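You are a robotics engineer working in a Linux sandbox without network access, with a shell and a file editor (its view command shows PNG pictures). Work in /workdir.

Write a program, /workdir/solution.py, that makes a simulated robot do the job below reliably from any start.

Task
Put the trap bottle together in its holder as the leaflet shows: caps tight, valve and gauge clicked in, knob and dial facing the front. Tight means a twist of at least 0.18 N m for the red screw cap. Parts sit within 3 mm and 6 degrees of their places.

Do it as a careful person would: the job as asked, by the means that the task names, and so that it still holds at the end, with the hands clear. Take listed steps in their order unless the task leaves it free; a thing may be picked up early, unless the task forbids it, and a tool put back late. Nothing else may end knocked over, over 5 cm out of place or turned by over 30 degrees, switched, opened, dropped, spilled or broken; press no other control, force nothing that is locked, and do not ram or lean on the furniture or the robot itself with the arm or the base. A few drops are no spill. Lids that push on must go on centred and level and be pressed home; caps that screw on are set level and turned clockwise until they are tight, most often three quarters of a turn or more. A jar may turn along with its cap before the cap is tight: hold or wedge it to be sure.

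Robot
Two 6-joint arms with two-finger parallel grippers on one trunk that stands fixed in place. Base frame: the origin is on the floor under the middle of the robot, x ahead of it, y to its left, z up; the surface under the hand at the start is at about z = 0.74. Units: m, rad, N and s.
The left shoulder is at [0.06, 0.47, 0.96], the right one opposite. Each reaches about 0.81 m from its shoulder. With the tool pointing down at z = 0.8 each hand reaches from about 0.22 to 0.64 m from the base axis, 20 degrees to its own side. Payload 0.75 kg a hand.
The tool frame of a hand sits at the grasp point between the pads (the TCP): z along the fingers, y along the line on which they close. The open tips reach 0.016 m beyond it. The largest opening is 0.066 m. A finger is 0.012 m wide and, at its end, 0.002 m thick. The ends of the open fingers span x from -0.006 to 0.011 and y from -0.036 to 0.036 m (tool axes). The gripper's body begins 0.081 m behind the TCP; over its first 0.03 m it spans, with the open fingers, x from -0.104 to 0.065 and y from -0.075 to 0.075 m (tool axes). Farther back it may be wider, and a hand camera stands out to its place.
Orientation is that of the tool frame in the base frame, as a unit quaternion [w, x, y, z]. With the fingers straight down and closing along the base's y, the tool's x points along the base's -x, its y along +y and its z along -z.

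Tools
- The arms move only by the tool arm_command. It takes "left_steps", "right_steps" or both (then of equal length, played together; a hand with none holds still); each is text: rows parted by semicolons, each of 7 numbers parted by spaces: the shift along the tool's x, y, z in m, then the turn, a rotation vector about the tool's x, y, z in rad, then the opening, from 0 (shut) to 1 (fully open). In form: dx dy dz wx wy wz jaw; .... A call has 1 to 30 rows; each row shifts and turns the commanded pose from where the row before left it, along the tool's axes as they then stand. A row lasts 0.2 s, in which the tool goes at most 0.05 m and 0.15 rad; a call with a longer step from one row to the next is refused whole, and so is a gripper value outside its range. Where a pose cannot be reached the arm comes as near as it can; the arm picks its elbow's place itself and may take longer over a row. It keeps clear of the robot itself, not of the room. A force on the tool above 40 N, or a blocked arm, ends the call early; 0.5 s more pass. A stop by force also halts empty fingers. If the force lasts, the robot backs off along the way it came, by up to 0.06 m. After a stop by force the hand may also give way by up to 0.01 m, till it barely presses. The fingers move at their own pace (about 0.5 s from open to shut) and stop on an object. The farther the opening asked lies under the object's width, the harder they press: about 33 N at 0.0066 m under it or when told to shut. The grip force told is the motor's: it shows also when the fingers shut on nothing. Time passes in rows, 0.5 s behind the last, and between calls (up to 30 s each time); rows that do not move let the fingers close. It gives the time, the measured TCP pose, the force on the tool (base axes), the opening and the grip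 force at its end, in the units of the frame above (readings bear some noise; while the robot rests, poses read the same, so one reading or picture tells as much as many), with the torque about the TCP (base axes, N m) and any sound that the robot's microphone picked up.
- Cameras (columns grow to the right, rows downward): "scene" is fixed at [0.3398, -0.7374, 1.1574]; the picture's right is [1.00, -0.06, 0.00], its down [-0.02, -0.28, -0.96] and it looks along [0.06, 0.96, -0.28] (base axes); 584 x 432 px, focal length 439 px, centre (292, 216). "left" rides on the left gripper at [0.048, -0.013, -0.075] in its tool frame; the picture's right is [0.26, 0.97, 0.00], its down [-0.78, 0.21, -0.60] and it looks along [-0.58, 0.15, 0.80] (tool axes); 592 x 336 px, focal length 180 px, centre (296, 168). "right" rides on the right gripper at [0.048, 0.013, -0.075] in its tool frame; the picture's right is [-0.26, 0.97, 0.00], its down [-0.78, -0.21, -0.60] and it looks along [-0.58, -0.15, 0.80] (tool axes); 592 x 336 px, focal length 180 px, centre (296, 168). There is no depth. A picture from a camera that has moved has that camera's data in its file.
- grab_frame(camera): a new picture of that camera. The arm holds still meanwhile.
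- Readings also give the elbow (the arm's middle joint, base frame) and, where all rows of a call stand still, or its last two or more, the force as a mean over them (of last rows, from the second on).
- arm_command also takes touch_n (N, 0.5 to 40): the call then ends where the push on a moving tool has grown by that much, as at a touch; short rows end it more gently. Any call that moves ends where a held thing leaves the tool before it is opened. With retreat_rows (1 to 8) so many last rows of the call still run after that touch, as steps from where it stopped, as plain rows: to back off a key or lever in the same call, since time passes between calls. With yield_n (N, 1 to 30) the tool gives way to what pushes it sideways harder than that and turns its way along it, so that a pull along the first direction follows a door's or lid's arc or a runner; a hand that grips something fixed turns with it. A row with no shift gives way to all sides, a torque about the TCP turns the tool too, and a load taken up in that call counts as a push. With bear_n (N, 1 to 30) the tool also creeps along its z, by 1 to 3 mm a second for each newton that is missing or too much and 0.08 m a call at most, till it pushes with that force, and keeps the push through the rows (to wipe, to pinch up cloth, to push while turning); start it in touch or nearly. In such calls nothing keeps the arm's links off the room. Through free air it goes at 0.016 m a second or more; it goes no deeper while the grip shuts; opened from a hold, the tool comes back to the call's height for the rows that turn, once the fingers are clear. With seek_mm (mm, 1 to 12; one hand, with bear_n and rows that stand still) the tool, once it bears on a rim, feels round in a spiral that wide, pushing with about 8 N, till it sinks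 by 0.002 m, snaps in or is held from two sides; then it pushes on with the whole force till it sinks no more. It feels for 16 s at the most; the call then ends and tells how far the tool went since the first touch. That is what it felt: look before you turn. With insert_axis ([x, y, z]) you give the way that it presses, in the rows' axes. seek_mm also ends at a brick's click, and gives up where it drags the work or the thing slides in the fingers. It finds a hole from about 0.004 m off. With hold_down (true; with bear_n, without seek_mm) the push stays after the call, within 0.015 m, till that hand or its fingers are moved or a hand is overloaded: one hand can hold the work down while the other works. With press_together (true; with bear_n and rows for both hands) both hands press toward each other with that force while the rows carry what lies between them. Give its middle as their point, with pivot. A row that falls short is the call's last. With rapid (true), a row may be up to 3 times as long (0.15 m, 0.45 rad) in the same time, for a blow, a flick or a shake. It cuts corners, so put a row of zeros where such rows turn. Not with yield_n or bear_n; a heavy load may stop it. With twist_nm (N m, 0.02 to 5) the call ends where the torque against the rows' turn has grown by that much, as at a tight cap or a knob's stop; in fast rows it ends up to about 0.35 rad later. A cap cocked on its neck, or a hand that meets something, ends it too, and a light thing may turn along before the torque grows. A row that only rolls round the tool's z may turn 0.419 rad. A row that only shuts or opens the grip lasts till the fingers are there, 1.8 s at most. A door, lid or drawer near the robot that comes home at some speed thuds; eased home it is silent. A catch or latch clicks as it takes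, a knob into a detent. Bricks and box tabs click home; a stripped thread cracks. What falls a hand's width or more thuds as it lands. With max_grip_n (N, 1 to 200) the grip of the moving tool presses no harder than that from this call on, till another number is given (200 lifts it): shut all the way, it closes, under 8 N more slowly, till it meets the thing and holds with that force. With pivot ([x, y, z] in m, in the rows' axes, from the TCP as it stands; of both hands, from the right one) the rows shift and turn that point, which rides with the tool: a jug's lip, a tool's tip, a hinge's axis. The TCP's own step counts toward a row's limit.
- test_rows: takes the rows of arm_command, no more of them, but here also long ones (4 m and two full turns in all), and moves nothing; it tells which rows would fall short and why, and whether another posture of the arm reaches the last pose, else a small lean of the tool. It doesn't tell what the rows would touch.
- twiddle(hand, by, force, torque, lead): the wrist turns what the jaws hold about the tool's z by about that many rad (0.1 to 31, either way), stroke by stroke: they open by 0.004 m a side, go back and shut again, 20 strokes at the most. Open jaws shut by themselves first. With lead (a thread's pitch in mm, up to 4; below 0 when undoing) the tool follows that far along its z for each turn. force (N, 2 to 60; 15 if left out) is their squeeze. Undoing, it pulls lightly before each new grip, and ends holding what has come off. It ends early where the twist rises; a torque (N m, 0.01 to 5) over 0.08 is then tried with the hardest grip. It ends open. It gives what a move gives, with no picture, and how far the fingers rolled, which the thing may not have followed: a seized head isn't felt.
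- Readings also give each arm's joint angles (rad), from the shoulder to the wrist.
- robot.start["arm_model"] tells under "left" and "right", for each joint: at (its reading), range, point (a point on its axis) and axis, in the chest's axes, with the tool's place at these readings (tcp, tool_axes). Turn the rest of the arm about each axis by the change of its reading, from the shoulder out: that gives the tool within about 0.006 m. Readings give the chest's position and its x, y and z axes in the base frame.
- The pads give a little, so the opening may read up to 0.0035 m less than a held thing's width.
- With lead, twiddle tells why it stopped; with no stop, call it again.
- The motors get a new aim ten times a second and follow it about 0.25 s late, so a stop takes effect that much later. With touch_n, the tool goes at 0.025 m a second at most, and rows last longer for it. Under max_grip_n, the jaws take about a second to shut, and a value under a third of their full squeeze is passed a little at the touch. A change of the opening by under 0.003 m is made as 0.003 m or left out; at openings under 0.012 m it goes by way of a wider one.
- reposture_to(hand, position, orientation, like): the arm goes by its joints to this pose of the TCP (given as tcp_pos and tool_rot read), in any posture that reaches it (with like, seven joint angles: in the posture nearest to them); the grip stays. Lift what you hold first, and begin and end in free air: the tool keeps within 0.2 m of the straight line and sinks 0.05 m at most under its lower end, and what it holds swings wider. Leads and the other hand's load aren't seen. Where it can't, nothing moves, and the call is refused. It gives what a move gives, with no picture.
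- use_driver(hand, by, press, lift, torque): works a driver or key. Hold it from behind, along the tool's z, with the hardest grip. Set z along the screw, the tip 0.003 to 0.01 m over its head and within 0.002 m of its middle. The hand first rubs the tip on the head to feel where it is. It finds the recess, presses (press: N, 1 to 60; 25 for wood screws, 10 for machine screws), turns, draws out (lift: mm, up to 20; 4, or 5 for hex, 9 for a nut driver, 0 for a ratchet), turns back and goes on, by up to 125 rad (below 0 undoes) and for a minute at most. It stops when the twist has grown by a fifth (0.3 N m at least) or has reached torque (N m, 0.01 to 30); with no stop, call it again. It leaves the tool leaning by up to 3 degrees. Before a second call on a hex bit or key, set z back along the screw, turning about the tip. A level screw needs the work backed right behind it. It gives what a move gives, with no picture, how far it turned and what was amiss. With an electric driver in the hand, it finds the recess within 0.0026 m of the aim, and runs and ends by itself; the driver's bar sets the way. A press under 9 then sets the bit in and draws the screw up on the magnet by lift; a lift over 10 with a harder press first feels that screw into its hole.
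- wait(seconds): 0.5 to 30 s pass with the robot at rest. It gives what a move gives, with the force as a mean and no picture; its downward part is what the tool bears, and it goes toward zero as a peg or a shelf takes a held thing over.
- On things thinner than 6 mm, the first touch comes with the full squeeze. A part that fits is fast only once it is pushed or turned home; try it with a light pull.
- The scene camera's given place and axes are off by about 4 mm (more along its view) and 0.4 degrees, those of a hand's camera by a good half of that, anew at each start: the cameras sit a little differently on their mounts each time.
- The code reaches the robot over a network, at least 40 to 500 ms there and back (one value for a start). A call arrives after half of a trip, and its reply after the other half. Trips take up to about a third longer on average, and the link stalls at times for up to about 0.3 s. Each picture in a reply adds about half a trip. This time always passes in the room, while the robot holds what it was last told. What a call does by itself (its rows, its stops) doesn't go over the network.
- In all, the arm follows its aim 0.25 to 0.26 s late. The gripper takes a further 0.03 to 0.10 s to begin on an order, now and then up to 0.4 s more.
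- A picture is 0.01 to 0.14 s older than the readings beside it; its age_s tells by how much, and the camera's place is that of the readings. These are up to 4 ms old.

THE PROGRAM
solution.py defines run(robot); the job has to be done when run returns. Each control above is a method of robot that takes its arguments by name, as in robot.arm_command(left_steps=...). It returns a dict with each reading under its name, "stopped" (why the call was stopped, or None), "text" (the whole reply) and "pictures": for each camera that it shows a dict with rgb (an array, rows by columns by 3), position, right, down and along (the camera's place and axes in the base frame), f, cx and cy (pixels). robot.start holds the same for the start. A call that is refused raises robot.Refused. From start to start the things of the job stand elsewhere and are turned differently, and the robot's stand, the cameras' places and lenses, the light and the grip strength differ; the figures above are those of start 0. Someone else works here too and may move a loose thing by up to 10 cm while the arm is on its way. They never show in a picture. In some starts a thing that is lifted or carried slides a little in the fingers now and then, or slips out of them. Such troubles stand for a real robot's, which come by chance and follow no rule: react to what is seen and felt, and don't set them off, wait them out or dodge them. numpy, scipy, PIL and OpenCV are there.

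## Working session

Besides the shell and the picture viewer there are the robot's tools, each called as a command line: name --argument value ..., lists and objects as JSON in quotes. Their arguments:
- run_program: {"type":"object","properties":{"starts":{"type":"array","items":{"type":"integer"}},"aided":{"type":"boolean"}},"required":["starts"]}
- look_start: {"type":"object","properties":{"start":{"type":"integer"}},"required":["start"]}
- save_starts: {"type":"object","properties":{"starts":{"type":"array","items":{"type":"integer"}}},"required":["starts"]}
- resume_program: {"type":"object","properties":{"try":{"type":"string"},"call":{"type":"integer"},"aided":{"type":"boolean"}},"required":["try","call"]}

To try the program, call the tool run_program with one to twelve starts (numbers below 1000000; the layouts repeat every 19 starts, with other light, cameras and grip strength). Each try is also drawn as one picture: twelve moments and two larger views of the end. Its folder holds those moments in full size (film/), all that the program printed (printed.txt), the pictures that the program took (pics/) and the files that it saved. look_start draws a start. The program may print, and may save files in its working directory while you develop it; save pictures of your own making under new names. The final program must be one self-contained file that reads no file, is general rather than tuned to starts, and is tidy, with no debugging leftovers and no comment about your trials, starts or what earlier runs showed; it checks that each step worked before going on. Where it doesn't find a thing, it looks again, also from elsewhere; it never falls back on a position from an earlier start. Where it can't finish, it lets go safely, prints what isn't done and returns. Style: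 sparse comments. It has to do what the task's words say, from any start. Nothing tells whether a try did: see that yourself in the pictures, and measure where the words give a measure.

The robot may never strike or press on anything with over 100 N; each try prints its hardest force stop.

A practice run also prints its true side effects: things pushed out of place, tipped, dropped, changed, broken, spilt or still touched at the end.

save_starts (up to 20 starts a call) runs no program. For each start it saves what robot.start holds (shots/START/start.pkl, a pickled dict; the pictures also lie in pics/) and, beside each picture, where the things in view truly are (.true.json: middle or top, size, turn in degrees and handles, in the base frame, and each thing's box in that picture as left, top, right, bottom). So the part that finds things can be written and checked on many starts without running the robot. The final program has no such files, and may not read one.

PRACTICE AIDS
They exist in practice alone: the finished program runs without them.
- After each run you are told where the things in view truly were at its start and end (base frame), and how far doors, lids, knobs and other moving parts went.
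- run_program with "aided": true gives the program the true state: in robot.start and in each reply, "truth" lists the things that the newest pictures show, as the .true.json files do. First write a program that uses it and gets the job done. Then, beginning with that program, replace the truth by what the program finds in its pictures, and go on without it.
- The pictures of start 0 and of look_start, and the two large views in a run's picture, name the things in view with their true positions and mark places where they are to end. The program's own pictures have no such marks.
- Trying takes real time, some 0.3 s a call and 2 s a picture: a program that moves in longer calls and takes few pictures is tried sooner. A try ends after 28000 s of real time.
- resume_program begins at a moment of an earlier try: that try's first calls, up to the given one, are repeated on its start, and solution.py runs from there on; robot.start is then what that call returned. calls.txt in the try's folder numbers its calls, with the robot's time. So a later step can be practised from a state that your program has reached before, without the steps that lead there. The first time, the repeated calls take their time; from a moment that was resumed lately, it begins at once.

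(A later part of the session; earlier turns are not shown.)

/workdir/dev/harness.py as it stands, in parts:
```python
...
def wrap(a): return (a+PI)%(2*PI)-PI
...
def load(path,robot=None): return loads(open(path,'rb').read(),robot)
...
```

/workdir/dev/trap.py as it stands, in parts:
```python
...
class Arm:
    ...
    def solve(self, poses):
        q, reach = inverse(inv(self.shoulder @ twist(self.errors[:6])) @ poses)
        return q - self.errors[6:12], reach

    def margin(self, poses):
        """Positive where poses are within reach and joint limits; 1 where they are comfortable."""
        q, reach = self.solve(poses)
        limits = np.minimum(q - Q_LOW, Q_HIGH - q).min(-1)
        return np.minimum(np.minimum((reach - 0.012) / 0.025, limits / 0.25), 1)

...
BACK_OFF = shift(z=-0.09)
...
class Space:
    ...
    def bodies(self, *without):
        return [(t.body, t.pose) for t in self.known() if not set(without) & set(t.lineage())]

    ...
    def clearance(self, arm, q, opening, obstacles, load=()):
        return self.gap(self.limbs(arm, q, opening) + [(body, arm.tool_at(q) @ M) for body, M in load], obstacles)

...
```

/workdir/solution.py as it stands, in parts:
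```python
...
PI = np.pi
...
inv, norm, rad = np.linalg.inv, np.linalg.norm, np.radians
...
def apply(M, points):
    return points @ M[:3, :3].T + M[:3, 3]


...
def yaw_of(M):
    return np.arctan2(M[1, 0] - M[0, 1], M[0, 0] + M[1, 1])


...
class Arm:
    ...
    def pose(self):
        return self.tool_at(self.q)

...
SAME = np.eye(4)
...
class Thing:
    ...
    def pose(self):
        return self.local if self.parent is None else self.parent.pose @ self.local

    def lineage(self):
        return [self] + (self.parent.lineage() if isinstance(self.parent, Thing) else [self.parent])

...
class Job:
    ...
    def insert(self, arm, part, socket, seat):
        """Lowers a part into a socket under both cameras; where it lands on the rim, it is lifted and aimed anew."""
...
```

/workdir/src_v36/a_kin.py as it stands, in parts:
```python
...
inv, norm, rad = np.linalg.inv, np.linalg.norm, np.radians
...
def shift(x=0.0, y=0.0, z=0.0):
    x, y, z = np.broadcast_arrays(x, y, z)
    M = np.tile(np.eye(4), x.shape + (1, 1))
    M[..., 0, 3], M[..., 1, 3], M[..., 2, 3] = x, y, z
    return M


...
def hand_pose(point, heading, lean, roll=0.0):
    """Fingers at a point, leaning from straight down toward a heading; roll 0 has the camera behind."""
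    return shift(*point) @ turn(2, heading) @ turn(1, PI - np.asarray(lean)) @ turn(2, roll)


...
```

```bash
cd /workdir; cat src/e_plan.py
```

```text
# ---------------------------------------------------------------- free space

FOREARM = Body(Round(0.04, -0.03, FORE + 0.03))
PLATFORM = box(-0.3, 0.19, -1.0, 1.0, 0.6, 0.84)
UNEXPLORED = [PLATFORM, box(0.2, 0.7, -1.0, 1.0, 0.6, 0.925), box(0.69, 1.0, -1.0, 1.0, 0.6, 1.01)]
LITTERED = [box(0.2, 1.0, -1.0, 1.0, 0.6, TABLE + 0.025)]
ELSEWHERE = shift(-0.04, 0.06, 0.02)
FAR, HEADROOM, LOADED_REACH = 0.04, 0.02, 0.66
BACK_OFF = shift(z=-0.09)
DETOURS = (-0.1, -0.08, 0.0), (0.04, 0.08, 0.16)
Grip = collections.namedtuple("Grip", "pose width opening dislike spare")
Move = collections.namedtuple("Move", "arm grip parent pose")


def room_around(holder):
    """The bench, the leaflets at its back and the neighbours' things at either side."""
    x, y = holder[:2, 3]
    return [PLATFORM, box(0.0, 1.0, -1.0, 1.0, 0.6, TABLE - 0.004),
            Block((TABLE, x + 0.185, 1.0, -1.0, 1.0), (1.02, x + 0.24, 1.0, -1.0, 1.0)),
            box(0.2, 1.0, -1.0, y - 0.36, 0.6, TABLE + 0.015), box(x + 0.01, 1.0, -1.0, y - 0.34, 0.6, TABLE + 0.08),
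            box(0.2, 1.0, y + 0.48, 1.0, 0.6, TABLE + 0.12)]


def combinations(*values):
    return [v.ravel() for v in np.meshgrid(*values)]


def apart(a, A, b, B):
    """The gap between two placed bodies, as far as it is small."""
    M = inv(A) @ B
    if norm(apply(M, b.middle) - a.middle) > a.radius + b.radius + FAR:
        return FAR
    gap = FAR
    for body, points in ((a, apply(M, b.skin)), (b, apply(inv(M), a.skin))):
        gap = body.distance(points[norm(points - body.middle, axis=1) < body.radius + FAR]).min(initial=gap)
    return gap


class Space:
    """Knows what stands where, and finds ways through it."""

    def __init__(self, arms, things):
        self.arms, self.things = arms, things
        self.room, self.middle = UNEXPLORED, None
        self.restless = 0.0  # How far chance sways the choice of a grip, so that one that failed is not tried for ever.
        self.random = np.random.default_rng(0)

    def other(self, arm):
        return self.arms[arm is self.arms[0]]

    def known(self):
        return [t for t in self.things if all(x.local is not None for x in t.lineage()[:-1])]

    def family(self, root):
        return [t for t in self.things if root in t.lineage()]

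    def bodies(self, *without):
        return [(t.body, t.pose) for t in self.known() if not set(without) & set(t.lineage())]

    def limbs(self, arm, q, gap):
        return [(hand_body(arm.hand, round(gap * 1000)), arm.tool_at(q)), (FOREARM, arm.shoulder @ links(q)[2])]

    def obstacles(self, arm, *without):
        other = self.other(arm)
        return self.bodies(arm, *without) + self.limbs(other, other.q, other.gap)

    def load(self, arm):
        return [(t.body, inv(arm.pose) @ t.pose) for t in self.family(arm)]

    def gap(self, moving, obstacles):
        points = np.vstack([apply(M, body.skin) for body, M in moving])
        return min([FAR] + [shape.distance(points).min() for shape in self.room]
                   + [apart(*a, *b) for a in moving for b in obstacles])

    def clearance(self, arm, q, opening, obstacles, load=()):
        return self.gap(self.limbs(arm, q, opening) + [(body, arm.tool_at(q) @ M) for body, M in load], obstacles)

    def passable(self, arm, path, opening, obstacles, load, wanted):
        """Whether a path of joint angles keeps its distance, which may be less near its ends."""
        tips = forward(path)[:, :3, 3]
        need = np.minimum(*[self.clearance(arm, path[k], opening, obstacles, load) - 0.003
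                            + 10 * wanted * norm(tips - tips[k], axis=1) for k in (0, -1)])
        return all(self.clearance(arm, path[k], opening, obstacles, load) >= min(need[k], wanted)
                   for k in self.random.permutation(len(path)))

    def travel(self, arm, goal, speed=0.2):
        """Moves through free air to a pose, by the joints; a load stays low and over the bench if it can."""
        obstacles, load, start = self.obstacles(arm), self.load(arm), arm.pose
        routes = [[], [raised(goal, 0.05)], [raised(start, 0.05)], [raised(start, 0.05), raised(goal, 0.05)]]
        routes += [[shift(*self.random.uniform(*DETOURS) * size) @ M for M in (start, goal)]
                   for size in np.linspace(0.3, 1.5, 120)]
        paths = []
        for vias in routes:
            stops = [arm.q] + [np.clip(arm.solve(M)[0], Q_LOW, Q_HIGH) for M in vias] + [arm.solve(goal)[0]]
            path = np.vstack([arm.q] + [np.linspace(a, b, int(np.abs(b - a).max() / 0.05) + 2)[1:]
                                        for a, b in zip(stops, stops[1:])])
            tips = arm.tool_at(path)[:, :3, 3]
            risk = tips[1:, 2] - TABLE + 5 * np.maximum(self.middle[0] - 0.14 - tips[1:, 0], 0) if load else 0.1
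            paths.append((len(path) / 5000 + (risk * norm(np.diff(tips, axis=0), axis=1)).sum(), path))
        for wanted, (_, path) in itertools.product((0.024, 0.017, 0.011), sorted(paths, key=lambda p: p[0])):
            if self.passable(arm, path, max(arm.jaw, arm.gap), obstacles, load, wanted):
                return arm.track(path[1:], speed)
        raise Failed("no free way for the %s arm" % arm.hand)

    def upright_way(self, arm, part, grip, start, end):
        """Joint angles that carry a part from one pose to another, upright and as low as may be."""
        t = np.linspace(0, 1, 41)
        obstacles, turned = self.bodies(part), yaw_of(end @ inv(start))
        rest = untwist(inv(turn(2, turned) @ start) @ end)[3:]
        either_way = turned, turned - 2 * PI * np.sign(turned)
        for lift, bulge, yaw in itertools.product((0, 0.04, 0.1), (0, 0.06, -0.06), either_way):
            poses = turn(2, yaw * t) @ start @ [twist(np.r_[0, 0, 0, rest * s]) for s in t]
            way = (end - start)[:3, 3]
            poses[:, :3, 3] = start[:3, 3] + np.outer(t, way) + np.outer(np.sin(PI * t), [bulge, 0, 0])
            poses[:, 2, 3] = start[2, 3] + lift + way[2] * ramp(norm(way[:2]) * (1 - t), 0.19, 0.15)
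            path, reach = arm.solve(np.concatenate([np.linspace(start, poses[0], 5)[:-1], poses,
                                                    np.linspace(poses[-1], end, 5)[1:]]) @ grip)
            if (reach.min() > 0.008 and (path > Q_LOW).all() and (path < Q_HIGH).all()
                    and np.abs(np.diff(path, axis=0)).max() < 0.5
                    and self.passable(arm, path, part.width, obstacles, [(part.body, inv(grip))], 0.012)):
                return path
        return None

    def vantage(self, arm, points, distances, elevation, across, busy=(), ignore=()):
        """A free pose from which an arm's camera sees points well, if possible across other lines of sight."""
        middle, eye = points.mean(0), arm.eye()
        d, heading, lean, roll = combinations(distances, rad(range(0, 360, 15)), rad([5, 20, 35, 50, 65]),
                                              rad([-90, -45, 0, 45, 90, 150, -150]))
        poses = hand_pose(middle, heading, lean, roll) @ shift(*-apply(eye, np.outer(d, [0, -0.39, 0.92])).T)
        eyes = (poses @ eye)[:, :3, 3]
        rays = (eyes - middle) / d[:, None]
        margin = arm.margin(poses)
        cost = 10 * d + 2 * np.abs(np.arcsin(rays[:, 2]) - elevation) - 0.5 * margin + 0.1 * np.abs(roll)
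        for other in across:
            line = (other - middle)[:2]
            cost += 2 * (rays[:, :2] @ line / norm(line) / (norm(rays[:, :2], axis=1) + 1e-6)) ** 2
        obstacles, best = self.obstacles(arm) + list(busy), (np.inf, None)
        sights = self.obstacles(arm, *ignore)
        for k in np.flatnonzero(margin > 0.1)[cost[margin > 0.1].argsort()][:400]:
            if cost[k] > best[0]:
                break
            total = cost[k] + 4 * (1 - in_sight(points, eyes[k], sights).mean())
            if total < best[0] and self.clearance(arm, arm.solve(poses[k])[0], OPENING, obstacles) > 0.028:
                best = total, poses[k]
        return best[1]

    def spots(self, part, rests, count):
        """Free places on the bench, the nearest first, where a part can be put down to take a new grip."""
        r = max(np.percentile(norm(apply(rest, part.body.skin)[:, :2], axis=1), 75) for rest in rests)
        room, obstacles, free = Body(Round(r, 0, part.body.radius)), self.bodies(part), []
        points = self.middle + np.transpose(combinations(np.arange(-0.14, 0.13, 0.03), np.arange(-0.26, 0.33, 0.03)))
        for point in points[norm(points - part.pose[:2, 3], axis=1).argsort()]:
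            if (len(free) < count and all(norm(point - other) > part.spacing for other in free)
                    and self.gap([(room, standing(*point, z=TABLE + 0.025))], []) > 0.02
                    and min(apart(room, standing(*point), *b) for b in obstacles) > 0.02):
                free.append(point)
        poses = [standing(*point, yaw) @ rest for point in free for yaw in rad(range(0, 360, 20)) for rest in rests]
        return [(None, M) for M in poses if all(apart(part.body, M, *b) > 0.02 for b in obstacles)]

    def choose(self, part, grips, goals, spots=()):
        """The first move of the best way to bring a part to a goal. Goals and spots are pairs of parent and pose."""
        held = part.parent in self.arms
        if held:
            grips = [part.grip._replace(pose=inv(part.local), dislike=0)] + grips
        targets = [(part.parent, part.pose), *goals, *spots]
        states = np.array([pose for _, pose in targets])
        heights = np.array([0 if parent in self.arms else part.clear_of(parent) for parent, _ in targets])
        tools = states[:, None] @ np.array([grip.pose for grip in grips])
        skin = hand_body("left", 20).skin
        above = (tools[..., 2, :3] @ skin[ConvexHull(skin).vertices].T).min(-1) + tools[..., 2, 3] > TABLE - 0.003
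        margin = np.zeros((2,) + above.shape)
        for M in (tools, shift(z=heights)[:, None] @ tools, tools @ BACK_OFF):
            margin[:, above] = np.maximum(margin[:, above], [1 - arm.margin(M[above]) for arm in self.arms])
        margin = np.hstack((1 - margin) * above)
        cost = np.where(margin > 0.02, 1.5 * (1 - margin) ** 2 + np.tile([grip.dislike for grip in grips], 2), np.inf)
        if part.weight:
            stretch = np.hstack([norm(tools[..., :2, 3] - arm.shoulder[:2, 3], axis=-1) for arm in self.arms])
            cost += 60 * np.maximum(stretch - LOADED_REACH, 0)
        cost += self.restless * self.random.random(cost.shape[1])
        cost[1:] += 2 * norm(states[1:, :2, 3] - states[0, :2, 3], axis=1)[:, None]
        if held:
            cost[0] = np.inf
            cost[0, self.arms.index(part.parent) * len(grips)] = 0
        obstacles, checked = self.bodies(part), {(0, g) for g in range(cost.shape[1]) if held}
        for _ in range(600):
            value = np.r_[np.inf, np.zeros(len(goals)), np.full(len(spots), np.inf)]
            for _ in range(4):
                onward = cost + value[:, None]
                total = cost + onward[1:].min(0) + 2
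                value = np.minimum(value, total.min(1))
            if not np.isfinite(value[0]):
                return None
            moves, state = [], 0
            while not moves or state > len(goals):
                g = total[state].argmin()
                moves.append((state, g, onward[1:, g].argmin() + 1))
                state = moves[-1][2]
            for a, g, b in moves:
                arm, grip = self.arms[g // len(grips)], grips[g % len(grips)]
                for s in {a, b}:
                    if (s, g) not in checked:
                        checked.add((s, g))
                        approach = arm.solve(states[s] @ grip.pose @ shift(z=[0, -0.03, -0.09]))[0]
                        gap = min(self.clearance(arm, q, grip.opening, obstacles) for q in approach)
                        cost[s, g] += np.inf if gap < 0.002 else 100 * max(0.004 - gap, 0)
                if part.weight and np.isfinite(cost[[a, b], g]).all() and self.upright_way(
                        arm, part, grip.pose, raised(states[a], heights[a]), raised(states[b], heights[b])) is None:
                    cost[b, g] = np.inf
            if all(np.isfinite(cost[[a, b], g]).all() for a, g, b in moves):
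                a, g, b = moves[0]
                note("plan", [(self.arms[g // len(grips)].hand, "lean %.0f" % np.degrees(PI - lean_of(grips[g % len(grips)].pose)),
                               getattr(targets[b][0], "name", None), "tilt %.0f" % np.degrees(lean_of(states[b]))) for a, g, b in moves])
                return Move(self.arms[g // len(grips)], grips[g % len(grips)], *targets[b])
        return None
```

```bash
cd /workdir; cat dev/harness.py; cat dev/stub_full.py; cat dev/build.py; cat dev/sub.py; grep -n "class Thing" -A60 src/*.py | cut -c1-160 | head -90; grep -n "^HOLDER\|^BOTTLE\|^FLOOR\|NECK_Y *[,=]" -A6 src/c_shapes.py | head -70
```

```text
import sys,os,pickle,time,io,traceback; sys.path.insert(0,'/workdir/dev')
import numpy as np, cv2, trap
from trap import *
np.set_printoptions(precision=1,suppress=True,linewidth=200)
Grip.__new__.__defaults__=(False,)
def wrap(a): return (a+PI)%(2*PI)-PI
BODIES={k:v for k,v in vars(trap).items() if isinstance(v,Body)}
class P(pickle.Pickler):
    def persistent_id(s,o):
        if isinstance(o,Proxy) or type(o).__name__ in('Robot','R'): return 'robot'
        if isinstance(o,Body):
            for k,v in BODIES.items():
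                if v is o: return k
class U(pickle.Unpickler):
    def persistent_load(s,k): return s.robot if k=='robot' else BODIES[k]
def dumps(o): b=io.BytesIO(); P(b).dump(o); return b.getvalue()
def loads(b,robot=None): u=U(io.BytesIO(b)); u.robot=robot; return u.load()
def load(path,robot=None): return loads(open(path,'rb').read(),robot)
class Proxy:
    def __init__(s,r): s.r=r; s.n=0; s.start=r.start; s.Refused=r.Refused; s.truth=None; s.clock=0; s.t0=time.time()
    def __getattr__(s,k):
        f=getattr(s.r,k)
        def call(**a):
            s.n+=1; x=f(**a); s.clock=x.get('clock',s.clock)
            if x.get('truth'): s.truth=x['truth']
            extra=[l for l in x.get('text','').split('\n') if l.startswith('heard')]
            if extra or x.get('stopped'): print('      [%d %.0fs]'%(s.n,s.clock),x.get('stopped') or '',*extra)
            return x
        return call
_vi=View.__init__
def vinit(s,arm,picture,arms): _vi(s,arm,picture,arms); s.picture=picture; s.truth=getattr(arm.robot,'truth',None); s.n=getattr(arm.robot,'n',0)
View.__init__=vinit
View.__getstate__=lambda s:{k:v for k,v in s.__dict__.items() if k not in('light','image','grain','masks')}
def revive(v):
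    d=dict(v.__dict__); q=v.arm.q; _vi(v,v.arm,v.picture,list(v.hands)); v.arm.q=q; v.__dict__.update(d); return v
NAMES={'stand':'tube stand','block':'fitting','cap':'screw cap','bottle':'three','long':'long dip','short':'short out','valve':'vent valve','gauge':'vacuum gauge'}
def true_of(thing,T):
    key=[v for k,v in NAMES.items() if k in thing.name]
    c=[t for t in T or [] if key and key[0] in t['name']]
    if not c: return None
    if thing.local is None or any(getattr(x,'local',1) is None for x in thing.lineage()[:-1]): return c[0]
    return min(c,key=lambda t:norm(np.array(t['centre'])-thing.pose[:3,3]))
def middle(thing):
    return apply(thing.pose,thing.body.middle)
def versus(thing,T):
    t=true_of(thing,T)
    if t is None: return '%s: -'%thing.name
    if thing.local is None: return '%s true %s'%(thing.name,t['centre'])
    return '%s: d%s yaw %.0f/%.0f tilt %.1f/%s'%(thing.name,(middle(thing)-t['centre'])*1e3,np.degrees(wrap(yaw_of(thing.pose)+PI/2)),t.get('yaw',0),np.degrees(lean_of(thing.pose)),t.get('tilt'))
def overlay(v,things,scale=1,crop=None,others=None):
    im=cv2.resize(v.picture['rgb'],None,fx=scale,fy=scale,interpolation=cv2.INTER_CUBIC)
    for t in things:
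        _,px,n,l,g=v.outline(t,others or things)
        for p,gl in zip(px*scale,g):
            x,y=int(p[0]),int(p[1]); r=max(scale//3,1); im[y:y+r,x:x+r]=(255,0,255) if gl else (0,255,0)
    if crop is not None:
        c=v.project(np.array(crop[0])); h=crop[1]*scale; im=cv2.getRectSubPix(im,(2*h,2*h),(float(np.clip(c[0],0,592))*scale,float(np.clip(c[1],0,336))*scale))
    return im
JOB=[None]; VIEWS=[]; COUNT=[0]
def note(*a):
    r=JOB[0].robot; print('   %d %.0fs'%(r.n,r.clock),*a,flush=True)
    if a[0] in ('TROUBLE','GAVE UP','MISSED','SUMMARY') and 'let fall' not in str(a[1]): say('%d %.0fs'%(r.n,r.clock),*a)
OUT=[sys.stdout]
LAST=[None]
def say(*a):
    t=' '.join(map(str,a))[:130]
    if t.split(' ',2)[-1]!=LAST[0]: OUT[0].write(t+'\n'); OUT[0].flush()
    LAST[0]=t.split(' ',2)[-1]
def stage(job,name):
    r=job.robot; open('stage_%d.pkl'%r.n,'wb').write(dumps(job)); print('== stage %d after %s, clock %.0f, real %.0f'%(r.n,name,r.clock,time.time()-r.t0),flush=True)
trap.note=note; trap.stage=stage
_look=Job.look
def look(s,arm):
    v=_look(s,arm); VIEWS.append(v); v.before=dumps(([t.local for t in s.space.things],)); return v
Job.look=look
def logged(name):
    f=getattr(Job,name)
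    def g(s,*a,**k):
        VIEWS.clear()
        try: return f(s,*a,**k)
        finally:
            if VIEWS:
                part=[x for x in a if isinstance(x,Thing)]
                open('%s_%d.pkl'%(name,s.robot.n),'wb').write(dumps((s,list(VIEWS),part)))
                T=[t for v in VIEWS for t in v.truth or []]
                if T:
                    things=s.space.things[1:] if not part else [t for t in part if t is not s.holder]
                    print('         truth',' | '.join(versus(t,T) for t in things))
            VIEWS.clear()
    setattr(Job,name,g)
for n in ('survey','confirm','measure','search','inspect'):
    if hasattr(Job,n): logged(n)
def rebuilt(old,r):
    """a fresh Job (present specs) with the old one's state"""
    class R: start=pickle.load(open('/workdir/shots/0/start.pkl','rb'))
    job=Job(R()); job.robot=r; m=dict(zip(old.arms+old.space.things,job.arms+job.space.things))
    for a in old.arms: m[a].__dict__.update(a.__dict__)
    for t in old.space.things:
        m[t].local=t.local; m[t].parent=m.get(t.parent)
        for k in ('done','clicked','lost','grip','place'):
            if k in t.__dict__: setattr(m[t],k,t.__dict__[k])
    job.space.room=room_around(job.holder.pose); job.space.middle=job.holder.pose[:2,3]; return job
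def start(robot,resume=None):
    OUT[0]=sys.stdout; sys.stdout=open('log.txt','w')
    r=Proxy(robot)
    if resume:
        old=load(resume,r); r.n=int(resume.split('_')[-1][:-4]); job=rebuilt(old,r)
    else: job=Job(r)
    JOB[0]=job; return job

def full(robot,resume=None,before=None,upto=None):
    job=start(robot,resume)
    if not resume: job.survey(); stage(job,'survey')
    for p in job.parts:
        if p.done: continue
        if upto is not None and job.parts.index(p)>upto: return
        if before: before(job,p)
        n=job.robot.n
        try: job.install(p); note('DONE',p.name); say('done',p.name,job.robot.n-n)
        except Exception as e:
            traceback.print_exc(file=sys.stdout); note('GAVE UP',p.name,repr(e))
            open('fail_%d.pkl'%job.robot.n,'wb').write(dumps((job,list(VIEWS),[p])))
            if p.parent in job.arms or p is job.bottle or not before or p.name=='valve': break
            p.local=None; p.parent=None; p.lost=False
            for q in job.parts:
                if q.guide is p: q.guide=None
    job.leave()
    VIEWS.clear()
    for a in job.arms: job.look(a)
DROP=[None]
_travel=Space.travel; _track=Arm.track; _send=Arm.send
ARMED=[None]
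def travel(s,arm,goal,speed=0.2):
    if DROP[0] is not None and s.load(arm): ARMED[0]=DROP[0]; DROP[0]=None
    try: return _travel(s,arm,goal,speed)
    finally: ARMED[0]=None
def track(arm,path,speed=0.12,free=True,**o):
    if ARMED[0] is None: return _track(arm,path,speed,free,**o)
    frac=ARMED[0]; ARMED[0]=None
    path=np.vstack([arm.q,path]); tips=forward(path)[:,:3,3]; s=np.r_[0,np.cumsum(norm(np.diff(tips,axis=0),axis=1))]
    k=max(int(np.searchsorted(s,frac*s[-1])),1); _track(arm,path[1:k+1],speed)
    arm.grip(arm.gap+0.012); arm.grip(0); raise Failed('let fall')
SENT=[]
def send(arm,aims,**o):
    q0,a0,sag=arm.q.copy(),arm.aim.copy(),arm.sag.copy()
    try: return _send(arm,aims,**o)
    finally:
        caller=[f.name for f in traceback.extract_stack()[-7:-1]]
        SENT.append(dict(n=getattr(arm.robot,'n',0),hand=arm.hand,q0=q0,a0=a0,sag=sag,aims=np.array(aims),q=arm.q.copy(),aim=arm.aim.copy(),force=arm.force,torque=arm.torque,gap=arm.gap,caller=caller,o=o))
Space.travel=travel; Arm.track=track; Arm.send=send
def dropping(robot,names=None,lo=0.05,hi=0.9,resume=None):
    def before(job,p):
        DROP[0]=None
        if p is not job.bottle and (names is None or any(n in p.name for n in names)):
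            DROP[0]=np.random.default_rng(int(abs(job.arms[0].errors[0])*1e8)+job.robot.n).uniform(lo,hi)
    full(robot,resume,before=before)
def guarded(f):
    def g(*a,**k):
        try: return f(*a,**k)
        except Exception as e:
            traceback.print_exc(file=sys.stdout); say('CRASH',repr(e))
        finally:
            sys.stdout.flush(); pickle.dump(SENT,open('sent.pkl','wb'))
    return g
full=guarded(full)
import sys; sys.path.insert(0,'/workdir/dev')
from harness import *
def run(robot): full(robot)
import glob
src=''.join(open(f).read() for f in sorted(glob.glob('/workdir/src/[a-z]_*.py')))
open('/workdir/dev/trap.py','w').write(src+'\n\ndef note(*a): print("   ",*a)\ndef stage(job,name): pass\n')
def sub(f,a,b):
    f='/workdir/src/'+f; s=open(f).read(); assert s.count(a)==1,(f,a,s.count(a)); open(f,'w').write(s.replace(a,b))
src/c_shapes.py:214:class Thing:
src/c_shapes.py-215-    """A body that stands by itself, sits in another thing or is held by an arm."""
src/c_shapes.py-216-
src/c_shapes.py-217-    doubt, lost, store = 1.0, False, None
src/c_shapes.py-218-
src/c_shapes.py-219-    def __init__(self, name, body, looks=None, parent=None, local=None):
src/c_shapes.py-220-        self.name, self.body, self.looks, self.parent, self.local = name, body, looks, parent, local
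src/c_shapes.py-221-
src/c_shapes.py-222-    @property
src/c_shapes.py-223-    def pose(self):
src/c_shapes.py-224-        return self.local if self.parent is None else self.parent.pose @ self.local
src/c_shapes.py-225-
src/c_shapes.py-226-    def lineage(self):
src/c_shapes.py-227-        return [self] + (self.parent.lineage() if isinstance(self.parent, Thing) else [self.parent])
src/c_shapes.py-228-
src/c_shapes.py-229-    def attach(self, parent):
src/c_shapes.py-230-        self.local = self.pose if parent is None else inv(parent.pose) @ self.pose
src/c_shapes.py-231-        self.parent = parent
168:NECK_Y, NECK_TOP, MIDDLE_TOP, FLOOR = 0.0375, 0.140, 0.116, 0.006
169-VALVE_TOP, STAND_TOP, BLOCK_TOP = 0.050, 0.132, 0.026
170-
171:HOLDER = Body(Notched(0.0648, 0.035, 0.0578, 0.012, "blue"), Round(0.0578, 0, FLOOR, "t", colour="blue"),
172-              *[box(-0.0124, 0.0124, y - 0.011, y + 0.011, 0, 0.002, "blue") for y in (-0.0749, 0.0749)],
173-              *[Round(0.0045, 0.002, 0.0045, "t", at=shift(y=y)) for y in (-0.0755, 0.0755)])
174:BOTTLE = Body(Dome((0.0545, 0), (0.0557, 0.002), (0.0557, 0.068), (0.0547, 0.0755), (0.0516, 0.0825),
175-                   (0.0467, 0.0885), (0.0404, 0.0931), (0.0329, 0.096), (0.025, 0.097)),
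176-              Round(0.0135, 0.098, MIDDLE_TOP, "ts", colour="glass"),
177:              *[Round(0.012, 0.092, NECK_TOP, "ts", at=shift(y=y), colour="glass") for y in (-NECK_Y, NECK_Y)],
178-              Round(0.0114, 0.069, 0.083, at=shift(z=0.019) @ FORWARD, colour="black"))
179-STAND = Body(box(-0.0348, 0.0348, -0.055, 0.055, 0, 0.0066),
180-             box(-0.0178, 0.0178, -0.0548, 0.0548, 0.1222, STAND_TOP - 0.0003),
181-             *[Round(0.0038, 0.0066, 0.122, "s", at=shift(y=y)) for y in (-0.048, 0.048)])
182-BLOCK = Body(box(-0.025, 0.025, -0.065, 0.065, 0, BLOCK_TOP))
183-CAP = Body(Round(0.0167, 0.0006, 0.0188, "tbsf", 0.0135, colour="red"),
```

```bash
cd /workdir; cp solution.py dev/solution_v37.py; cp -r src src_v37; cat > dev/t41.py <<'E'
import sys,glob; sys.path.insert(0,'/workdir/dev')
from harness import *
for d in sorted(sum([glob.glob('/workdir/runs/%s*'%b) for b in sys.argv[1:]],[])):
    st=sorted(glob.glob(d+'/stage_*.pkl'),key=lambda f:int(f.split('_')[-1][:-4]))
    if not st: continue
    rows=[]
    js=[load(s) for s in st]
    def first(c):
        for s,j in zip(st,js):
            if c(j): return s,j
        return None,None
    for tag,(s,j) in (('caps',first(lambda j:all(c.done for c in j.caps))),('end',(st[-1],js[-1]))):
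        if j is None: continue
        out=[]
        for p in j.parts[:1]+j.parts[3:]:
            if p.socket not in p.lineage(): continue
            nom=SAME; x=p
            while x is not j.holder: nom=x.seat@nom; x=x.socket
            act=inv(j.holder.pose)@p.pose
            v=(apply(act,p.body.middle)-apply(nom,p.body.middle))*1e3
            out.append('%s %.1f'%(p.name[:5],norm(v))+(' (%.1f deg)'%np.degrees(yaw_of(act)) if len(p.spins)==1 else ''))
        print(d[-12:],tag,s.split('_')[-1][:-4],' ; '.join(out), 'holder',j.holder.pose[:2,3]*1e3,'%.1f'%np.degrees(wrap(yaw_of(j.holder.pose)-PI)))
E
python dev/t41.py 042
```

```text
042_start149 caps 418 bottl 0.6 (-3.1 deg) ; left  2.8 ; right 3.2 holder [482.4  37.8] -0.3
042_start149 end 492 bottl 0.2 (-3.0 deg) ; left  2.7 ; right 2.3 ; valve 1.6 (-1.0 deg) ; gauge 2.3 (-0.3 deg) holder [482.3  37.5] -0.3
042_start150 caps 389 bottl 1.2 (-3.5 deg) ; left  2.7 ; right 3.4 holder [477.8  34.6] -0.5
042_start150 end 494 bottl 0.6 (-3.8 deg) ; left  2.8 ; right 3.0 ; valve 1.8 (-1.5 deg) ; gauge 2.5 (0.3 deg) holder [477.8  34.6] -0.6
042_start151 caps 405 bottl 1.1 (-2.6 deg) ; left  3.8 ; right 2.2 holder [481.4  43.8] 0.4
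042_start151 end 502 bottl 0.9 (-2.1 deg) ; left  2.8 ; right 1.0 ; valve 1.9 (-1.5 deg) ; gauge 1.9 (2.1 deg) holder [481.3  45.1] 0.5
042_start152 caps 389 bottl 0.6 (-4.1 deg) ; left  3.2 ; right 2.8 holder [479.6  92.8] 0.3
042_start152 end 489 bottl 0.9 (-2.8 deg) ; left  2.2 ; right 3.3 ; valve 1.8 (-1.2 deg) ; gauge 2.0 (3.6 deg) holder [480.7  92.5] 0.2
042_start153 caps 417 bottl 0.8 (-4.1 deg) ; left  3.3 ; right 2.3 holder [482.3  89. ] -0.3
042_start153 end 538 bottl 1.7 (-3.7 deg) ; left  4.2 ; right 1.0 ; valve 2.3 (-0.5 deg) ; gauge 2.3 (0.8 deg) holder [481.4  89.4] -0.3
042_start154 caps 417 bottl 1.7 (-3.2 deg) ; left  2.5 ; right 3.7 holder [535.2  -4. ] 0.6
042_start154 end 507 bottl 2.0 (-2.7 deg) ; left  1.9 ; right 3.5 ; valve 2.7 (3.3 deg) ; gauge 1.8 (0.6 deg) holder [536.3  -3.9] 0.6
042_start155 caps 549 bottl 1.3 (-4.6 deg) ; left  3.3 ; right 3.9 holder [484.5  39.7] -0.0
042_start155 end 725 bottl 0.7 (-2.6 deg) ; left  2.5 ; right 2.4 ; valve 1.3 (-0.7 deg) ; gauge 1.2 (-1.5 deg) holder [484.2  39.8] -0.1
042_start156 caps 378 bottl 0.5 (-4.1 deg) ; left  3.1 ; right 2.6 holder [535.5 188.8] -0.1
042_start156 end 498 bottl 1.4 (-4.6 deg) ; left  1.9 ; right 3.7 ; valve 1.8 (-2.6 deg) ; gauge 2.0 (0.2 deg) holder [536.1 188.8] 0.2
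042_start157 caps 400 bottl 0.9 (-3.5 deg) ; left  3.1 ; right 2.5 holder [485.8  38. ] -0.1
042_start157 end 489 bottl 1.1 (-2.3 deg) ; left  3.0 ; right 1.3 ; valve 1.8 (-1.2 deg) ; gauge 2.2 (-1.5 deg) holder [486.   38.3] -0.2
042_start158 caps 422 bottl 0.8 (-1.3 deg) ; left  1.1 ; right 1.6 holder [486.9  40.5] 0.0
042_start158 end 508 bottl 1.2 (-1.1 deg) ; left  0.9 ; right 2.2 ; valve 1.5 (-0.6 deg) ; gauge 0.9 (0.8 deg) holder [487.3  41. ] -0.2
042_start159 caps 411 bottl 1.3 (-2.9 deg) ; left  2.1 ; right 2.9 holder [479.5  47. ] 0.7
042_start159 end 516 bottl 2.6 (-2.5 deg) ; left  0.3 ; right 3.9 ; valve 2.9 (-2.0 deg) ; gauge 3.3 (-0.3 deg) holder [479.9  47.7] 0.8
042_start160 caps 396 bottl 0.7 (-1.8 deg) ; left  2.6 ; right 1.5 holder [476.1  42.8] 0.3
042_start160 end 543 bottl 0.3 (-1.1 deg) ; left  1.2 ; right 1.3 ; valve 1.1 (-2.1 deg) ; gauge 1.5 (-1.2 deg) holder [475.  43.] 0.2
```

```bash
cd /workdir; cat > dev/t42.py <<'E'
import sys,glob; sys.path.insert(0,'/workdir/dev')
from harness import *
for d in sorted(glob.glob('/workdir/runs/042*'))[:7]:
    st=sorted(glob.glob(d+'/stage_*.pkl'),key=lambda f:int(f.split('_')[-1][:-4]))
    for s in st:
        j=load(s)
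        if all(c.done for c in j.caps): break
    b=j.bottle; obst=j.space.bodies(b)+[(t.body,t.pose) for t in j.parts[1:5]]
    print(s[-28:],j.holder.pose[:2,3]*1e3)
    for h in (0.1145,):
      for arm in j.arms:
        for head in (-90,90):
            row=[]
            for lean in (-12,-6,0,6,12,18,24):
                g=hand_pose([0,0,h],rad(head),rad(lean))
                m=min(arm.margin(b.pose@g),arm.margin(b.pose@g@BACK_OFF))
                gap=min(j.space.clearance(arm,q,o,obst) for q in arm.solve(b.pose@g@shift(z=[0,-0.01,-0.03,-0.06]))[0] for o in (0.027,0.046))
                row.append('%d:%.1f/%.1f'%(lean,m,gap*1e3))
            print('  ',arm.hand,head,' '.join(row))
E
python dev/t42.py; grep -n "def hand_body" -A28 src/c_shapes.py; grep -n "def hand_pose" -A8 src/a_kin.py
```

```text
s/042_start149/stage_418.pkl [482.4  37.8]
   left -90 -12:-0.1/-1.6 -6:-0.9/0.4 0:-1.7/-4.2 6:-2.5/-9.4 12:-3.2/-12.4 18:-4.0/-12.7 24:-4.7/-12.9
   left 90 -12:-3.2/-12.4 -6:-2.5/-9.4 0:-1.7/-4.4 6:-0.9/0.1 12:-0.1/-1.8 18:0.6/-2.5 24:1.0/-3.6
   right -90 -12:-5.4/-10.9 -6:-4.5/-13.0 0:-3.6/-14.1 6:-2.6/-14.1 12:-1.7/-10.9 18:-0.8/-7.3 24:-0.2/-3.7
   right 90 -12:-1.7/-10.9 -6:-2.6/-14.1 0:-3.6/-14.1 6:-4.5/-13.0 12:-5.4/-10.9 18:-6.3/-4.6 24:-7.1/-1.4
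s/042_start150/stage_389.pkl [477.8  34.6]
   left -90 -12:-0.1/-2.0 -6:-0.9/0.1 0:-1.7/-3.9 6:-2.4/-10.0 12:-3.2/-12.2 18:-4.0/-13.1 24:-4.7/-13.6
   left 90 -12:-3.2/-12.2 -6:-2.4/-10.0 0:-1.7/-4.1 6:-0.9/-0.1 12:-0.1/-2.2 18:0.7/-2.8 24:1.0/-3.3
   right -90 -12:-5.5/-8.5 -6:-4.6/-12.5 0:-3.6/-14.0 6:-2.7/-14.2 12:-1.7/-10.6 18:-0.8/-8.1 24:-0.2/-3.3
   right 90 -12:-1.7/-10.6 -6:-2.7/-14.2 0:-3.6/-14.0 6:-4.6/-12.5 12:-5.5/-8.5 18:-6.4/-2.8 24:-7.2/0.7
s/042_start151/stage_405.pkl [481.4  43.8]
   left -90 -12:0.1/-2.6 -6:-0.7/-0.2 0:-1.5/-1.5 6:-2.3/-8.2 12:-3.0/-10.6 18:-3.8/-13.0 24:-4.5/-13.3
   left 90 -12:-3.0/-10.6 -6:-2.3/-8.2 0:-1.5/-1.8 6:-0.7/-0.2 12:0.1/-2.6 18:0.9/-2.6 24:1.0/-3.7
   right -90 -12:-5.7/-5.8 -6:-4.8/-11.9 0:-3.9/-13.9 6:-3.0/-14.1 12:-2.0/-13.1 18:-1.2/-11.4 24:-0.6/-3.7
   right 90 -12:-2.0/-13.1 -6:-3.0/-14.1 0:-3.9/-13.9 6:-4.8/-11.9 12:-5.7/-5.8 18:-6.6/0.8 24:-7.4/3.8
s/042_start152/stage_389.pkl [479.6  92.8]
   left -90 -12:1.0/-2.4 -6:0.5/-0.3 0:-0.2/1.3 6:-0.9/0.5 12:-1.6/-1.3 18:-2.3/-5.0 24:-2.9/-8.7
   left 90 -12:-1.6/-1.2 -6:-0.9/0.6 0:-0.2/1.1 6:0.5/-0.3 12:1.0/-2.4 18:1.0/-2.6 24:1.0/-3.6
   right -90 -12:-7.2/21.7 -6:-6.2/11.5 0:-5.3/2.4 6:-4.3/-4.3 12:-3.3/-10.7 18:-2.5/-12.9 24:-1.8/-12.0
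   right 90 -12:-3.3/-10.7 -6:-4.3/-4.3 0:-5.3/2.4 6:-6.2/11.5 12:-7.2/21.7 18:-8.1/32.1 24:-9.0/36.2
s/042_start153/stage_417.pkl [482.3  89. ]
   left -90 -12:0.8/-1.9 -6:0.2/0.1 0:-0.5/2.0 6:-1.2/0.6 12:-1.9/-2.8 18:-2.6/-5.7 24:-3.3/-8.8
   left 90 -12:-1.9/-2.8 -6:-1.2/0.8 0:-0.5/1.7 6:0.2/-0.1 12:0.8/-2.1 18:1.0/-2.5 24:1.0/-3.7
   right -90 -12:-7.1/20.1 -6:-6.1/9.8 0:-5.1/0.7 6:-4.1/-6.6 12:-3.1/-10.8 18:-2.3/-13.4 24:-1.7/-11.8
   right 90 -12:-3.1/-10.8 -6:-4.1/-6.6 0:-5.1/0.6 6:-6.1/9.8 12:-7.1/20.1 18:-8.0/30.6 24:-8.9/35.5
s/042_start154/stage_417.pkl [535.2  -4. ]
   left -90 -12:-2.6/-14.0 -6:-3.4/-12.1 0:-4.2/-8.6 6:-5.0/-3.8 12:-5.8/-7.7 18:-6.6/-0.8 24:-7.3/6.7
   left 90 -12:-5.8/-7.7 -6:-5.0/-3.8 0:-4.2/-8.6 6:-3.4/-12.1 12:-2.6/-14.0 18:-1.9/-14.4 24:-1.3/-11.7
   right -90 -12:-5.7/-7.1 -6:-4.8/-9.4 0:-4.0/-11.5 6:-3.1/-14.2 12:-2.3/-13.9 18:-1.4/-11.2 24:-0.9/-10.2
   right 90 -12:-2.3/-13.9 -6:-3.1/-14.2 0:-4.0/-11.5 6:-4.8/-9.4 12:-5.7/-7.1 18:-6.5/-5.7 24:-7.3/-1.4
s/042_start155/stage_549.pkl [484.5  39.7]
   left -90 -12:-0.3/-1.7 -6:-1.1/0.5 0:-1.8/-6.3 6:-2.6/-9.6 12:-3.3/-13.0 18:-4.0/-13.7 24:-4.7/-12.5
   left 90 -12:-3.3/-13.0 -6:-2.6/-9.6 0:-1.8/-6.5 6:-1.1/0.3 12:-0.3/-1.7 18:0.4/-3.8 24:1.0/-3.8
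   right -90 -12:-5.6/-8.1 -6:-4.7/-12.1 0:-3.7/-14.3 6:-2.8/-14.3 12:-1.8/-10.7 18:-0.9/-9.8 24:-0.3/-3.3
   right 90 -12:-1.8/-10.7 -6:-2.8/-14.3 0:-3.7/-14.3 6:-4.7/-12.1 12:-5.6/-8.1 18:-6.5/-1.4 24:-7.3/3.7
202:def hand_body(hand, gap_mm, fingers_only=False):
203-    g, y = gap_mm / 2000, 0.013 * SIDE[hand]
204-    fingers = [Block(*[(z, x0, x1, s * g, s * (g + thick)) for z, x0, x1, thick in
205-                       ((0.016, -0.006, 0.007, 0.002), (-0.05, -0.03, 0.03, 0.027), (-0.078, -0.023, 0.023, 0.031))])
206-               for s in (-1, 1)]
207-    if fingers_only:
208-        return Body(*fingers)
209-    return Body(*fingers, box(-0.025, 0.025, -0.075, 0.075, -0.104, -0.077),
210-                box(0.02, 0.066, y - 0.012, y + 0.012, -0.1, -0.076), box(-0.125, -0.038, -0.025, 0.025, -0.14, -0.098),
211-                box(-0.038, 0.02, -0.028, 0.028, -0.14, -0.104), Round(0.037, -0.25, -0.14))
212-
213-
214-class Thing:
215-    """A body that stands by itself, sits in another thing or is held by an arm."""
216-
217-    doubt, lost, store = 1.0, False, None
218-
219-    def __init__(self, name, body, looks=None, parent=None, local=None):
220-        self.name, self.body, self.looks, self.parent, self.local = name, body, looks, parent, local
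221-
222-    @property
223-    def pose(self):
224-        return self.local if self.parent is None else self.parent.pose @ self.local
225-
226-    def lineage(self):
227-        return [self] + (self.parent.lineage() if isinstance(self.parent, Thing) else [self.parent])
228-
229-    def attach(self, parent):
230-        self.local = self.pose if parent is None else inv(parent.pose) @ self.pose
74:def hand_pose(point, heading, lean, roll=0.0):
75-    """Fingers at a point, leaning from straight down toward a heading; roll 0 has the camera behind."""
76-    return shift(*point) @ turn(2, heading) @ turn(1, PI - np.asarray(lean)) @ turn(2, roll)
77-
78-
79-# ---------------------------------------------------------------- arm geometry
80-
81-UPPER, ELBOW_OFFSET, FORE, WRIST = 0.3, 0.05955, 0.3, 0.2
82-Q_LOW = np.array([-2.9, -1.7, 0.2, -2.9, 0.3, -2.92])
```

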